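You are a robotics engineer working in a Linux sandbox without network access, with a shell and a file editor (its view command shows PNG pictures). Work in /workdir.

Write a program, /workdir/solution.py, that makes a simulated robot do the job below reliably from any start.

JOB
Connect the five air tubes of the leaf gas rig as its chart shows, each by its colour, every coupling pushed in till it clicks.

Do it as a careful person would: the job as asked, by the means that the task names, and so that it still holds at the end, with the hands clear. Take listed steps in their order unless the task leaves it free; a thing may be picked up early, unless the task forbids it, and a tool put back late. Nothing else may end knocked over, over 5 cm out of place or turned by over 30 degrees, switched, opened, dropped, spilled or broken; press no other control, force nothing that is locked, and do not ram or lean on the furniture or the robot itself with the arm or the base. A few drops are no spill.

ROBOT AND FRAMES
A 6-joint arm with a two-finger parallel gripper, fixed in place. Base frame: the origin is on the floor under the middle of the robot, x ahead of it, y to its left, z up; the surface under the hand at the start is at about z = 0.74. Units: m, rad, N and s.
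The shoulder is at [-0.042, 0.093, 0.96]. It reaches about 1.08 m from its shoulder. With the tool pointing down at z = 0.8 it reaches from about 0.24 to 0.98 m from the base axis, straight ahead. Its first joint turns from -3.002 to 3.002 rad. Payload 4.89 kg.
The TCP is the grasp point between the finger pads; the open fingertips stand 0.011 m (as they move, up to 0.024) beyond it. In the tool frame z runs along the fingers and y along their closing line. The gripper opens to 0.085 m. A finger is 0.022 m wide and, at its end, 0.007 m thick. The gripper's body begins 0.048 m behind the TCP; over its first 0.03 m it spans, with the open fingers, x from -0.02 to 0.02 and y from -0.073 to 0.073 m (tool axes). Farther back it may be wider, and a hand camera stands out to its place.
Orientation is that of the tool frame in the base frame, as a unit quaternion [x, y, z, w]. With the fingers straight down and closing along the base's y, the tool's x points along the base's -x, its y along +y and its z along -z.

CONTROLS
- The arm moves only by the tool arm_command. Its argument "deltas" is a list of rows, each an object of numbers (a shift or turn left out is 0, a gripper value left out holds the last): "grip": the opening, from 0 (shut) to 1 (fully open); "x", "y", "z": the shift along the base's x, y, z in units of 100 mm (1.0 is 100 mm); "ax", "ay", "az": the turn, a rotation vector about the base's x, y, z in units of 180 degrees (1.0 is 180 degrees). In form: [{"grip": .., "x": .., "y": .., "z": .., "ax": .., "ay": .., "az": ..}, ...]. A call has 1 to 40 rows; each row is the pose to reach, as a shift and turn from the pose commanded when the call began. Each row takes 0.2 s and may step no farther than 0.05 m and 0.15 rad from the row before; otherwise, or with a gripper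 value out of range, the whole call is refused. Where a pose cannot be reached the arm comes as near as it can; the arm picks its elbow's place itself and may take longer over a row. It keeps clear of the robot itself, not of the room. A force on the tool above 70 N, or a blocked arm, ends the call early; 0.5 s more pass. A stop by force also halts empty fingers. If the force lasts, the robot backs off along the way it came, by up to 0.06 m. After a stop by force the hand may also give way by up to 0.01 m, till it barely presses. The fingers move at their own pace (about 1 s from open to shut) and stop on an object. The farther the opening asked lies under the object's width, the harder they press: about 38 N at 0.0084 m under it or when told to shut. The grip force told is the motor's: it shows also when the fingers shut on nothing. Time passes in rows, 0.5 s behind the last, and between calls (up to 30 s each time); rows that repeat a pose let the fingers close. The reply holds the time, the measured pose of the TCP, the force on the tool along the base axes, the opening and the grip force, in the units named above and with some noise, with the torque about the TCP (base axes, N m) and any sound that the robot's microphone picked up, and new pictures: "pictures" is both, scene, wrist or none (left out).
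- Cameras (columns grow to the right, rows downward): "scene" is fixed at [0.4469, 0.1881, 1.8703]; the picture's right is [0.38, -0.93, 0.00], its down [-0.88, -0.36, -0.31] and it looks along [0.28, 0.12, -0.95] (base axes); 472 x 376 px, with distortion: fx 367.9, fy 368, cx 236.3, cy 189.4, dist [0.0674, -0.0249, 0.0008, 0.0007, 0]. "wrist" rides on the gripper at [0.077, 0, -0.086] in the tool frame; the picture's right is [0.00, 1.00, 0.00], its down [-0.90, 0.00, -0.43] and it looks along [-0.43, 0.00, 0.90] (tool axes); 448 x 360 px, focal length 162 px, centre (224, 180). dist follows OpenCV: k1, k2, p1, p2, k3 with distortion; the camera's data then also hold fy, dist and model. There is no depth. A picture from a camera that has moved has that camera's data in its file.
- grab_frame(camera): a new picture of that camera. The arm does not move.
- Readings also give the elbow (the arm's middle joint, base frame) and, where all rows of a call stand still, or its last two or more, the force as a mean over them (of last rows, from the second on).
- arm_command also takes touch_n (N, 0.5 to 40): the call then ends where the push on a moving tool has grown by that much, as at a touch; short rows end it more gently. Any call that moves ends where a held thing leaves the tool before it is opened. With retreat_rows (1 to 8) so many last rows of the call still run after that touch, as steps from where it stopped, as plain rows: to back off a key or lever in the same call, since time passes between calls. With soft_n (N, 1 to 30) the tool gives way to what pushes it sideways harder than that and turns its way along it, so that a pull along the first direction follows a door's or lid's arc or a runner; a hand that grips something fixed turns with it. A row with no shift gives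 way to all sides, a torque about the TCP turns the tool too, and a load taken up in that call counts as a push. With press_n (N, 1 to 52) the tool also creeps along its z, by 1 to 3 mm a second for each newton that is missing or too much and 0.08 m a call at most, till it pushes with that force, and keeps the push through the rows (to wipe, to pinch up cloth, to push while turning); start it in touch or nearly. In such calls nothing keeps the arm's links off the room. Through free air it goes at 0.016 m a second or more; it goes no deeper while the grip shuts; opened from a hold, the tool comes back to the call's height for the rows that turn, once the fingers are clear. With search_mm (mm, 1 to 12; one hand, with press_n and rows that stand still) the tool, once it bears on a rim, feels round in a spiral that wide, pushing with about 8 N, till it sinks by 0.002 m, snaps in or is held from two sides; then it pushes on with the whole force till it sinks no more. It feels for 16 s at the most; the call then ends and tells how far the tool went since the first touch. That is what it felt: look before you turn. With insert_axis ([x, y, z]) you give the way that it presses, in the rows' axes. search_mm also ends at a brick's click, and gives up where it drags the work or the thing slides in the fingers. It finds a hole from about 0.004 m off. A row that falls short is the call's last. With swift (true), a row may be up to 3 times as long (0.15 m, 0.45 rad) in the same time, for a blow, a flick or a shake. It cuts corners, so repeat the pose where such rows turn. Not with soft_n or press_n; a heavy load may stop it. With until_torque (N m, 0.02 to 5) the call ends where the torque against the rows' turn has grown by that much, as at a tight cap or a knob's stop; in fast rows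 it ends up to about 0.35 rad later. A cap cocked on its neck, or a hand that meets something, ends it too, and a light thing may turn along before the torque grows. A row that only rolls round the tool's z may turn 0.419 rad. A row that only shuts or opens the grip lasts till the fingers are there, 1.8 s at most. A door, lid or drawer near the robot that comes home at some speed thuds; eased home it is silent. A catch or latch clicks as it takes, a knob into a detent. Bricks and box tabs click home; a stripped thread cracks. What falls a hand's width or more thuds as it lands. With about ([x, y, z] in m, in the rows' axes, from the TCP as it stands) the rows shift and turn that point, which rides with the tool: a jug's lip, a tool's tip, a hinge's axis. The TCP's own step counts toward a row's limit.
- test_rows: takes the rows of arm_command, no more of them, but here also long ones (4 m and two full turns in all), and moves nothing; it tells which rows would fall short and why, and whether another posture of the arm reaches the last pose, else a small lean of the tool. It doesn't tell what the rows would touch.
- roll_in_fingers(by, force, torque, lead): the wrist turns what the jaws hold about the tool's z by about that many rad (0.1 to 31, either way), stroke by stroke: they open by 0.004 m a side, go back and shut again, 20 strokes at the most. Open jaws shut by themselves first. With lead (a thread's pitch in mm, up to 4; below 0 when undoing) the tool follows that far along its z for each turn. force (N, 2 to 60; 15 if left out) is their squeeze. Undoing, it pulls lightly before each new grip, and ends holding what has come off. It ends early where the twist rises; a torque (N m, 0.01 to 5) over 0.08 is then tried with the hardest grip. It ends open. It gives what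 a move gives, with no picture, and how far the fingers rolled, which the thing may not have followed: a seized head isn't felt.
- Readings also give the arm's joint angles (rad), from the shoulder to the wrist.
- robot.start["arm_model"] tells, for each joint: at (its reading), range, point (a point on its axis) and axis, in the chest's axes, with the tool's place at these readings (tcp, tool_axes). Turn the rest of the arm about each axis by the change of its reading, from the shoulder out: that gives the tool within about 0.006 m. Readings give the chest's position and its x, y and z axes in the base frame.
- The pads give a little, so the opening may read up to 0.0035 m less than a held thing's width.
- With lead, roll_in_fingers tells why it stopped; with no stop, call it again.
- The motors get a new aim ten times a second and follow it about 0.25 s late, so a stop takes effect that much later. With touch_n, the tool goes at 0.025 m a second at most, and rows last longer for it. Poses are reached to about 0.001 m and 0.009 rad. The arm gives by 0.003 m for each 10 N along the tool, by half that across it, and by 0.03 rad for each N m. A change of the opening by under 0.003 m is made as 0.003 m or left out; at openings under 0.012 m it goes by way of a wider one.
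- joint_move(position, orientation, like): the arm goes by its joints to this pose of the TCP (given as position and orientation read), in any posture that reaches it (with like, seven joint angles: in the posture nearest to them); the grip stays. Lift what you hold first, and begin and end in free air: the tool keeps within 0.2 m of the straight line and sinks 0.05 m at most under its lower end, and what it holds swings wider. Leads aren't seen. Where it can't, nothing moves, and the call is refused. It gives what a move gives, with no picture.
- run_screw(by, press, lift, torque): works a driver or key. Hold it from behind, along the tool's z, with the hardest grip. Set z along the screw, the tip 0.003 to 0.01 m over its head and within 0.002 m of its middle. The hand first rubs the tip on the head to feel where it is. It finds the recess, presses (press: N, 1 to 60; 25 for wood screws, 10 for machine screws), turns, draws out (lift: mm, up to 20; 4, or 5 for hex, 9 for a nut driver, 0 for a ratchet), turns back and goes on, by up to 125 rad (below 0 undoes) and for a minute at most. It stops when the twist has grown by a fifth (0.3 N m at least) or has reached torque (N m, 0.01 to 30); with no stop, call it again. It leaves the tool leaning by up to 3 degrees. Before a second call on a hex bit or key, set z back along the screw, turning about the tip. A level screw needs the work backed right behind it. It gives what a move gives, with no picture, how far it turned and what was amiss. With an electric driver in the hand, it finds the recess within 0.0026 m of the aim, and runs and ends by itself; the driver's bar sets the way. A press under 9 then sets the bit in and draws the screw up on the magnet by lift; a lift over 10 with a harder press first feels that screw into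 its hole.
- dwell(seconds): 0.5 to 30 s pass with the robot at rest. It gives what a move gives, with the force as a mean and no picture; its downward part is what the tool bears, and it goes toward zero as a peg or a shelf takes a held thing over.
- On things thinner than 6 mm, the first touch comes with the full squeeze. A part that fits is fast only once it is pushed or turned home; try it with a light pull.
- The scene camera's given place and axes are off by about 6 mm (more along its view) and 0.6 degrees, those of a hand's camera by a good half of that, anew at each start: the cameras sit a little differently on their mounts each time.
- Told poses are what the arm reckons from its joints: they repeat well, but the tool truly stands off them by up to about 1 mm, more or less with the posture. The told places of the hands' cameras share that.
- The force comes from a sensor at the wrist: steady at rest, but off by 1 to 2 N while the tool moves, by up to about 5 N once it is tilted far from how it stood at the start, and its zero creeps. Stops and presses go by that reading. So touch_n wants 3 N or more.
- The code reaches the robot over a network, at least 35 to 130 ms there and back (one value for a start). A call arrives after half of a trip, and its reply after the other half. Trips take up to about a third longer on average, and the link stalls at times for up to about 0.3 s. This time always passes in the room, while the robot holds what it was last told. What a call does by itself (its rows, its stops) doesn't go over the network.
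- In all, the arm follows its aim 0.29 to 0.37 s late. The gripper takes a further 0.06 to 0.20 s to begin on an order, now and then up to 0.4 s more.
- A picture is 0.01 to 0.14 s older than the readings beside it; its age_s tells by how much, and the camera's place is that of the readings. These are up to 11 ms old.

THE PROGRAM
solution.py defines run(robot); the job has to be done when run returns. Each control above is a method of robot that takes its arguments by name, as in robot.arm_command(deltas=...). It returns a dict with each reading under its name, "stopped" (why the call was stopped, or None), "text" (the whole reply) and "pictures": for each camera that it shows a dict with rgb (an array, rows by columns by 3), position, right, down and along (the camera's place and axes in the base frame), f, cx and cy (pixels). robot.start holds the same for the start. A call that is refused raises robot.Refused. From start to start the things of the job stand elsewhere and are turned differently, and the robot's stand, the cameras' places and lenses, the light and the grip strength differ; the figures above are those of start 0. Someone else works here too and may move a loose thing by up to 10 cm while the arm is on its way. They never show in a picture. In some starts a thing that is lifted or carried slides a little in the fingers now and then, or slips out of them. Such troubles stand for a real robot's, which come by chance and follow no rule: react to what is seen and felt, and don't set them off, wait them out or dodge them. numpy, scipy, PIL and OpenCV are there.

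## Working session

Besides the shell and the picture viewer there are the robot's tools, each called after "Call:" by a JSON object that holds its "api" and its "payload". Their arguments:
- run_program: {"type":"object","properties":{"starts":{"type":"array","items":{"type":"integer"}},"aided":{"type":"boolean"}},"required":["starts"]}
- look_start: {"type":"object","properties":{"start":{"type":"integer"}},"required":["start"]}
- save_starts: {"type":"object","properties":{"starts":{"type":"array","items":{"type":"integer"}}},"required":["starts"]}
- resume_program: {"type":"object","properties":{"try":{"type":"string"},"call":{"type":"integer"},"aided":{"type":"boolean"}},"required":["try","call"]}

Start 0 reads:
t: 0.0
position: [0.302, 0.4646, 1.0492]
orientation: [0.002, 1.0, 0.0, 0.001]
force: [0.0, 0.0, 0.0]
moment: [0.0, 0.0, 0.0]
grip_width: 0.0852
gripper_force: 0.1
joint angles: [0.833, 0.059, 0.0, 1.751, 1.813, 1.573, 0.836]
elbow: [0.0721, 0.0242, 1.384]
chest position: [0.0, 0.0001, 0.9599]
chest axes: [[1.0, 0.0, 0.0], [0.0, 1.0, 0.0], [0.0, 0.0, 1.0]]
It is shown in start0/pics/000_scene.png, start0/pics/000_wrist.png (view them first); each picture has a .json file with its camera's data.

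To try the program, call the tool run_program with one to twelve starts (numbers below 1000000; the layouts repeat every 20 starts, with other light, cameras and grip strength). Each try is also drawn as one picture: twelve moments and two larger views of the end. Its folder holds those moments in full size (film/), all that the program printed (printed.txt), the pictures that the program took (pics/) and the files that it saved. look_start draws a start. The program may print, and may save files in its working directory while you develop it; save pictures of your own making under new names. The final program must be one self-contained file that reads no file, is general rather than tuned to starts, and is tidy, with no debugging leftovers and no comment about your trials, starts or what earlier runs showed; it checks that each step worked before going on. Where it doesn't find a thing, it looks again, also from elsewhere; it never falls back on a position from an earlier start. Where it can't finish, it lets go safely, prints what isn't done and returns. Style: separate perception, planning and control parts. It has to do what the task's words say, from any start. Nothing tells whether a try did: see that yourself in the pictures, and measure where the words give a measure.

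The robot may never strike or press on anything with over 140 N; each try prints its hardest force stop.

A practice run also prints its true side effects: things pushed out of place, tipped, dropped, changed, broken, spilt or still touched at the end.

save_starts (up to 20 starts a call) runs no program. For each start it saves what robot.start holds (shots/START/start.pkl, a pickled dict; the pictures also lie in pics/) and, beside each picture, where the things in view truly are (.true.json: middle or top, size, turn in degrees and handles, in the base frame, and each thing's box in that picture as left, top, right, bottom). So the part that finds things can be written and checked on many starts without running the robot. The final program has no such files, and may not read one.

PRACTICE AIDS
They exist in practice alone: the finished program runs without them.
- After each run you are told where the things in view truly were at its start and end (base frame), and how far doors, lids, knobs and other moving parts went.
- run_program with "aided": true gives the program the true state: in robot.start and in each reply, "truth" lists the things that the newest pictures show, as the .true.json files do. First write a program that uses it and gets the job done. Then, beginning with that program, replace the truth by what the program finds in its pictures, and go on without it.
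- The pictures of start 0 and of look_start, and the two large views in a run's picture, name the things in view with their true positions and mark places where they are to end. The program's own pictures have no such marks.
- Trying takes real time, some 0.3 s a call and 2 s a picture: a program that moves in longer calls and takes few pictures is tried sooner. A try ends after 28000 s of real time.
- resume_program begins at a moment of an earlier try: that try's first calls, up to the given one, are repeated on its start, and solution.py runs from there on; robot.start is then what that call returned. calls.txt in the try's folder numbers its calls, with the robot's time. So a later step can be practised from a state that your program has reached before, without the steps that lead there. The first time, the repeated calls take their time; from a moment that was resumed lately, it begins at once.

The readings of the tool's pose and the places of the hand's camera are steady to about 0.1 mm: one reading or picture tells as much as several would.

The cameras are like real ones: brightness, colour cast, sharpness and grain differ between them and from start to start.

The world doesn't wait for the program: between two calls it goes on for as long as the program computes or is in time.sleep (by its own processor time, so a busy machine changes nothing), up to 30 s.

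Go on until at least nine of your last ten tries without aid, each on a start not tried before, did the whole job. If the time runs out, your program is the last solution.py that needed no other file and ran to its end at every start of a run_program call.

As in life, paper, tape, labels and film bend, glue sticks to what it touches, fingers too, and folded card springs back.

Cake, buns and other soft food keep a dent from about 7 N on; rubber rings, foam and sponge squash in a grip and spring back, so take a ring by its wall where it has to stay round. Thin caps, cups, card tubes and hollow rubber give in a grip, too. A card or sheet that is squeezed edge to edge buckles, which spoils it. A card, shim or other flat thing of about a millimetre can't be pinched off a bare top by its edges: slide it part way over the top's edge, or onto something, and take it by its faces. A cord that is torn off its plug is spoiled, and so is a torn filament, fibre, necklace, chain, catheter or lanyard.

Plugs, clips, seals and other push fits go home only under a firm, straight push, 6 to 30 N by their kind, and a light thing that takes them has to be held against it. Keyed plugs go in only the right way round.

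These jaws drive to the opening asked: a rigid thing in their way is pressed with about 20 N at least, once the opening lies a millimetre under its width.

```bash
cd /workdir; ls -laR . | head -50; nproc; free -g; python3 -c "import numpy, scipy, cv2, PIL; print(numpy.__version__, scipy.__version__, cv2.__version__, PIL.__version__)"; cat start0/pics/*.json
```

```text
.:
total 16
drwxr-xr-x  4 agent agent 4096 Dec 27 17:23 .
drwxr-xr-x 22 root  root  4096 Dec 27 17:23 ..
drwxr-xr-x  2 agent agent 4096 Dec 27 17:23 pics
drwxr-xr-x  3 agent agent 4096 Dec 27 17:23 start0

./pics:
total 8
drwxr-xr-x 2 agent agent 4096 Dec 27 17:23 .
drwxr-xr-x 4 agent agent 4096 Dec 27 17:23 ..

./start0:
total 12
drwxr-xr-x 3 agent agent 4096 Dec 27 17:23 .
drwxr-xr-x 4 agent agent 4096 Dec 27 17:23 ..
drwxr-xr-x 2 agent agent 4096 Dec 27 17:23 pics

./start0/pics:
total 532
drwxr-xr-x 2 agent agent   4096 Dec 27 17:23 .
drwxr-xr-x 3 agent agent   4096 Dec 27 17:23 ..
-rw-r--r-- 1 agent agent    274 Jan  1  1970 000_scene.json
-rw-r--r-- 1 agent agent 264493 Jan  1  1970 000_scene.png
-rw-r--r-- 1 agent agent    193 Jan  1  1970 000_wrist.json
-rw-r--r-- 1 agent agent 259786 Jan  1  1970 000_wrist.png
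2
               total        used        free      shared  buff/cache   available
Mem:               3           0           3           0           0           3
Swap:              0           0           0
2.3.5 1.16.1 4.12.0 12.3.0
{"position": [0.4469, 0.1881, 1.8703], "right": [0.3788, -0.9255, 0.0], "down": [-0.8805, -0.3604, -0.3079], "along": [0.285, 0.1166, -0.9514], "f": 367.9, "cx": 236.3, "cy": 189.4, "fy": 368.0, "dist": [0.0674, -0.0249, 0.0008, 0.0007, 0], "model": "radial", "age_s": 0.11}{"position": [0.2249, 0.4654, 1.1346], "right": [0.0029, 1.0, 0.0], "down": [0.9018, -0.0027, 0.4322], "along": [0.4322, -0.0012, -0.9018], "f": 162.1, "cx": 224.0, "cy": 180.0, "age_s": 0.096}
```

View /workdir/start0/pics/000_scene.png

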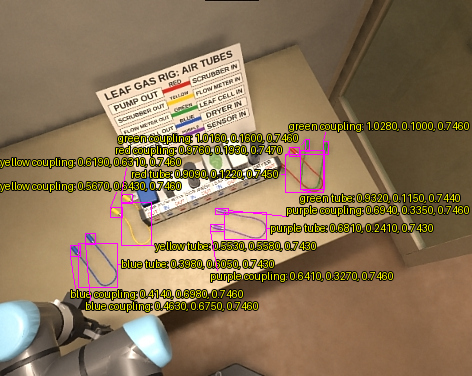

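View /workdir/start0/pics/000_wrist.png

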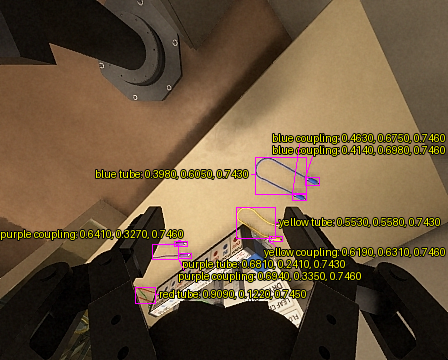

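Call:
{"api": "save_starts", "payload": {"starts": [0,1,2,3,4,5,6,7,8,9,10,11,12,13,14,15,16,17,18,19]}}

```text
shots/0: start.pkl, pics/000_scene.true.json, pics/000_wrist.true.json
shots/1: start.pkl, pics/000_scene.true.json, pics/000_wrist.true.json
shots/2: start.pkl, pics/000_scene.true.json, pics/000_wrist.true.json
shots/3: start.pkl, pics/000_scene.true.json, pics/000_wrist.true.json
shots/4: start.pkl, pics/000_scene.true.json, pics/000_wrist.true.json
shots/5: start.pkl, pics/000_scene.true.json, pics/000_wrist.true.json
shots/6: start.pkl, pics/000_scene.true.json, pics/000_wrist.true.json
shots/7: start.pkl, pics/000_scene.true.json, pics/000_wrist.true.json
shots/8: start.pkl, pics/000_scene.true.json, pics/000_wrist.true.json
shots/9: start.pkl, pics/000_scene.true.json, pics/000_wrist.true.json
shots/10: start.pkl, pics/000_scene.true.json, pics/000_wrist.true.json
shots/11: start.pkl, pics/000_scene.true.json, pics/000_wrist.true.json
shots/12: start.pkl, pics/000_scene.true.json, pics/000_wrist.true.json
shots/13: start.pkl, pics/000_scene.true.json, pics/000_wrist.true.json
shots/14: start.pkl, pics/000_scene.true.json, pics/000_wrist.true.json
shots/15: start.pkl, pics/000_scene.true.json, pics/000_wrist.true.json
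shots/16: start.pkl, pics/000_scene.true.json, pics/000_wrist.true.json
shots/17: start.pkl, pics/000_scene.true.json, pics/000_wrist.true.json
shots/18: start.pkl, pics/000_scene.true.json, pics/000_wrist.true.json
shots/19: start.pkl, pics/000_scene.true.json, pics/000_wrist.true.json
```

```bash
cd /workdir; ls -R shots/0; cat shots/0/pics/000_scene.true.json; echo; cat shots/0/pics/000_wrist.true.json; python3 -c "
import pickle
s=pickle.load(open('shots/0/start.pkl','rb'))
for k,v in s.items():
    if k=='pictures':
        for c,p in v.items(): print(c,{a:(b.shape if a=='rgb' else b) for a,b in p.items()})
    else: print(k,v)
"
mkdir -p v; python3 -c "
import cv2,numpy as np
for g in range(5):
    ims=[cv2.resize(cv2.imread(f'shots/{i}/pics/000_scene.png'),None,fx=2,fy=2,interpolation=cv2.INTER_CUBIC) for i in range(4*g,4*g+4)]
    cv2.imwrite(f'v/sc{g}.png',np.vstack([np.hstack(ims[:2]),np.hstack(ims[2:])]))
"
```

```text
shots/0:
pics
start.pkl

shots/0/pics:
000_scene.json
000_scene.png
000_scene.true.json
000_wrist.json
000_wrist.png
000_wrist.true.json
{"time_s": 0.0, "things": [{"name": "red tube", "centre": [0.909, 0.122, 0.745], "corners": [[0.867, 0.088, 0.747], [0.907, 0.068, 0.743], [0.968, 0.175, 0.747], [0.908, 0.199, 0.746]], "top_z": 0.748, "box": [285, 154, 323, 192]}, {"name": "red coupling", "centre": [0.976, 0.193, 0.747], "size": [0.013, 0.013, 0.044], "yaw": -25.0, "tilt": 88, "foot_top_z": [0.739, 0.755], "box": [289, 147, 299, 156]}, {"name": "yellow tube", "centre": [0.553, 0.558, 0.743], "corners": [[0.503, 0.529, 0.742], [0.533, 0.506, 0.742], [0.614, 0.612, 0.746], [0.562, 0.624, 0.746]], "top_z": 0.747, "box": [121, 202, 151, 245]}, {"name": "yellow coupling", "centre": [0.567, 0.643, 0.746], "size": [0.013, 0.013, 0.044], "yaw": -13.0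, "tilt": 90, "foot_top_z": [0.74, 0.753], "box": [110, 207, 122, 217]}, {"name": "yellow coupling", "centre": [0.619, 0.631, 0.746], "size": [0.013, 0.013, 0.044], "yaw": -14.0, "tilt": 90, "foot_top_z": [0.74, 0.753], "box": [121, 194, 132, 203]}, {"name": "green tube", "centre": [0.932, 0.115, 0.744], "corners": [[0.881, 0.086, 0.745], [1.009, 0.097, 0.746], [0.996, 0.158, 0.746], [0.878, 0.127, 0.742]], "top_z": 0.747, "box": [300, 150, 324, 189]}, {"name": "green coupling", "centre": [1.016, 0.16, 0.746], "size": [0.013, 0.013, 0.044], "yaw": -82.0, "tilt": 90, "foot_top_z": [0.739, 0.754], "box": [305, 139, 309, 151]}, {"name": "green coupling", "centre": [1.028, 0.1, 0.746], "size": [0.013, 0.013, 0.044], "yaw": -81.0, "tilt": 90, "foot_top_z": [0.739, 0.754], "box": [323, 141, 328, 154]}, {"name": "blue tube", "centre": [0.398, 0.605, 0.743], "corners": [[0.356, 0.568, 0.742], [0.391, 0.549, 0.742], [0.454, 0.657, 0.746], [0.406, 0.681, 0.746]], "top_z": 0.747, "box": [78, 243, 117, 287]}, {"name": "blue coupling", "centre": [0.414, 0.698, 0.746], "size": [0.013, 0.013, 0.044], "yaw": -26.0, "tilt": 90, "foot_top_z": [0.74, 0.753], "box": [70, 245, 80, 256]}, {"name": "blue coupling", "centre": [0.463, 0.675, 0.746], "size": [0.013, 0.013, 0.044], "yaw": -26.0, "tilt": 90, "foot_top_z": [0.74, 0.753], "box": [85, 233, 95, 244]}, {"name": "purple tube", "centre": [0.681, 0.241, 0.743], "corners": [[0.664, 0.191, 0.742], [0.706, 0.191, 0.742], [0.697, 0.316, 0.746], [0.644, 0.308, 0.746]], "top_z": 0.747, "box": [224, 212, 266, 239]}, {"name": "purple coupling", "centre": [0.641, 0.327, 0.746], "size": [0.013, 0.013, 0.044], "yaw": 9.0, "tilt": 90, "foot_top_z": [0.74, 0.753], "box": [210, 224, 224, 231]}, {"name": "purple coupling", "centre": [0.694, 0.335, 0.746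], "size": [0.013, 0.013, 0.044], "yaw": 9.0, "tilt": 90, "foot_top_z": [0.74, 0.753], "box": [215, 208, 228, 214]}]}
{"time_s": 0.0, "things": [{"name": "red tube", "centre": [0.909, 0.122, 0.745], "corners": [[0.867, 0.088, 0.747], [0.907, 0.068, 0.743], [0.968, 0.175, 0.747], [0.908, 0.199, 0.746]], "top_z": 0.748, "box": [135, 287, 155, 303]}, {"name": "red coupling", "centre": [0.976, 0.193, 0.747], "size": [0.013, 0.013, 0.044], "yaw": -25.0, "tilt": 88, "foot_top_z": [0.739, 0.755]}, {"name": "yellow tube", "centre": [0.553, 0.558, 0.743], "corners": [[0.503, 0.529, 0.742], [0.533, 0.506, 0.742], [0.614, 0.612, 0.746], [0.562, 0.624, 0.746]], "top_z": 0.747, "box": [236, 207, 275, 238]}, {"name": "yellow coupling", "centre": [0.567, 0.643, 0.746], "size": [0.013, 0.013, 0.044], "yaw": -13.0, "tilt": 90, "foot_top_z": [0.74, 0.753]}, {"name": "yellow coupling", "centre": [0.619, 0.631, 0.746], "size": [0.013, 0.013, 0.044], "yaw": -14.0, "tilt": 90, "foot_top_z": [0.74, 0.753], "box": [269, 236, 282, 241]}, {"name": "green tube", "centre": [0.932, 0.115, 0.744], "corners": [[0.881, 0.086, 0.745], [1.009, 0.097, 0.746], [0.996, 0.158, 0.746], [0.878, 0.127, 0.742]], "top_z": 0.747}, {"name": "green coupling", "centre": [1.016, 0.16, 0.746], "size": [0.013, 0.013, 0.044], "yaw": -82.0, "tilt": 90, "foot_top_z": [0.739, 0.754]}, {"name": "green coupling", "centre": [1.028, 0.1, 0.746], "size": [0.013, 0.013, 0.044], "yaw": -81.0, "tilt": 90, "foot_top_z": [0.739, 0.754]}, {"name": "blue tube", "centre": [0.398, 0.605, 0.743], "corners": [[0.356, 0.568, 0.742], [0.391, 0.549, 0.742], [0.454, 0.657, 0.746], [0.406, 0.681, 0.746]], "top_z": 0.747, "box": [255, 157, 306, 194]}, {"name": "blue coupling", "centre": [0.414, 0.698, 0.746], "size": [0.013, 0.013, 0.044], "yaw":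 -26.0, "tilt": 90, "foot_top_z": [0.74, 0.753], "box": [305, 177, 319, 185]}, {"name": "blue coupling", "centre": [0.463, 0.675, 0.746], "size": [0.013, 0.013, 0.044], "yaw": -26.0, "tilt": 90, "foot_top_z": [0.74, 0.753], "box": [292, 193, 306, 200]}, {"name": "purple tube", "centre": [0.681, 0.241, 0.743], "corners": [[0.664, 0.191, 0.742], [0.706, 0.191, 0.742], [0.697, 0.316, 0.746], [0.644, 0.308, 0.746]], "top_z": 0.747, "box": [152, 244, 178, 259]}, {"name": "purple coupling", "centre": [0.641, 0.327, 0.746], "size": [0.013, 0.013, 0.044], "yaw": 9.0, "tilt": 90, "foot_top_z": [0.74, 0.753], "box": [174, 241, 187, 246]}, {"name": "purple coupling", "centre": [0.694, 0.335, 0.746], "size": [0.013, 0.013, 0.044], "yaw": 9.0, "tilt": 90, "foot_top_z": [0.74, 0.753], "box": [178, 253, 191, 258]}]}stopped None
text t: 0.0
position: [0.302, 0.4646, 1.0492]
orientation: [0.002, 1.0, 0.0, 0.001]
force: [0.0, 0.0, 0.0]
moment: [0.0, 0.0, 0.0]
grip_width: 0.0852
gripper_force: 0.1
joint angles: [0.833, 0.059, 0.0, 1.751, 1.813, 1.573, 0.836]
elbow: [0.0721, 0.0242, 1.384]
chest position: [0.0, 0.0001, 0.9599]
chest axes: [[1.0, 0.0, 0.0], [0.0, 1.0, 0.0], [0.0, 0.0, 1.0]]
t 0.0
position [0.302, 0.4646, 1.0492]
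orientation [0.002, 1.0, 0.0, 0.001]
force [0.0, 0.0, 0.0]
moment [0.0, 0.0, 0.0]
grip_width 0.0852
gripper_force 0.1
joint angles [0.833, 0.059, 0.0, 1.751, 1.813, 1.573, 0.836]
elbow [0.0721, 0.0242, 1.384]
chest position [0.0, 0.0001, 0.9599]
chest axes [[1.0, 0.0, 0.0], [0.0, 1.0, 0.0], [0.0, 0.0, 1.0]]
scene {'position': array([0.4469, 0.1881, 1.8703]), 'right': array([ 0.3788, -0.9255,  0.    ]), 'down': array([-0.8805, -0.3604, -0.3079]), 'along': array([ 0.285 ,  0.1166, -0.9514]), 'f': 367.9, 'cx': 236.3, 'cy': 189.4, 'fy': 368.0, 'dist': array([ 0.0674, -0.0249,  0.0008,  0.0007,  0.    ]), 'model': 'radial', 'age_s': 0.11, 'rgb': (376, 472, 3)}
wrist {'position': array([0.2249, 0.4654, 1.1346]), 'right': array([0.0029, 1.    , 0.    ]), 'down': array([ 0.9018, -0.0027,  0.4322]), 'along': array([ 0.4322, -0.0012, -0.9018]), 'f': 162.1, 'cx': 224.0, 'cy': 180.0, 'age_s': 0.096, 'rgb': (360, 448, 3)}
arm_model {'at': [0.83287, 0.06004, 0.0, 1.75126, 1.8134, 1.57219, 0.83619], 'range': [[-2.96706, 2.96706], [-1.65806, 1.95477], [0.0, 0.0], [0.03491, 2.86234], [-1.15192, 4.76475], [-2.96706, 2.96706], [-3.05433, 3.05433]], 'point': [[0.06, 0.0, 0.0], [-0.0421, 0.0928, 0.0], [-0.0421, 0.0928, 0.0], [0.072, 0.0236, 0.4242], [0.3281, 0.3053, 0.3308], [0.2342, 0.3907, 0.3308], [0.3017, 0.4647, 0.231]], 'axis': [[0.0, 0.0, 1.0], [-0.7398, 0.6728, 0.0], [0.0, 0.0, 0.0], [-0.7398, 0.6728, 0.0], [0.7398, -0.6728, 0.0], [-0.6728, -0.7398, -0.002], [0.0024, 0.0006, -1.0]], 'slides': [False, False, False, False, False, False, False], 'tcp': [0.302, 0.4648, 0.089], 'tool_axes': [[-1.0, 0.0033, -0.0024], [0.0033, 1.0, 0.0006], [0.0024, 0.0006, -1.0]]}
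```

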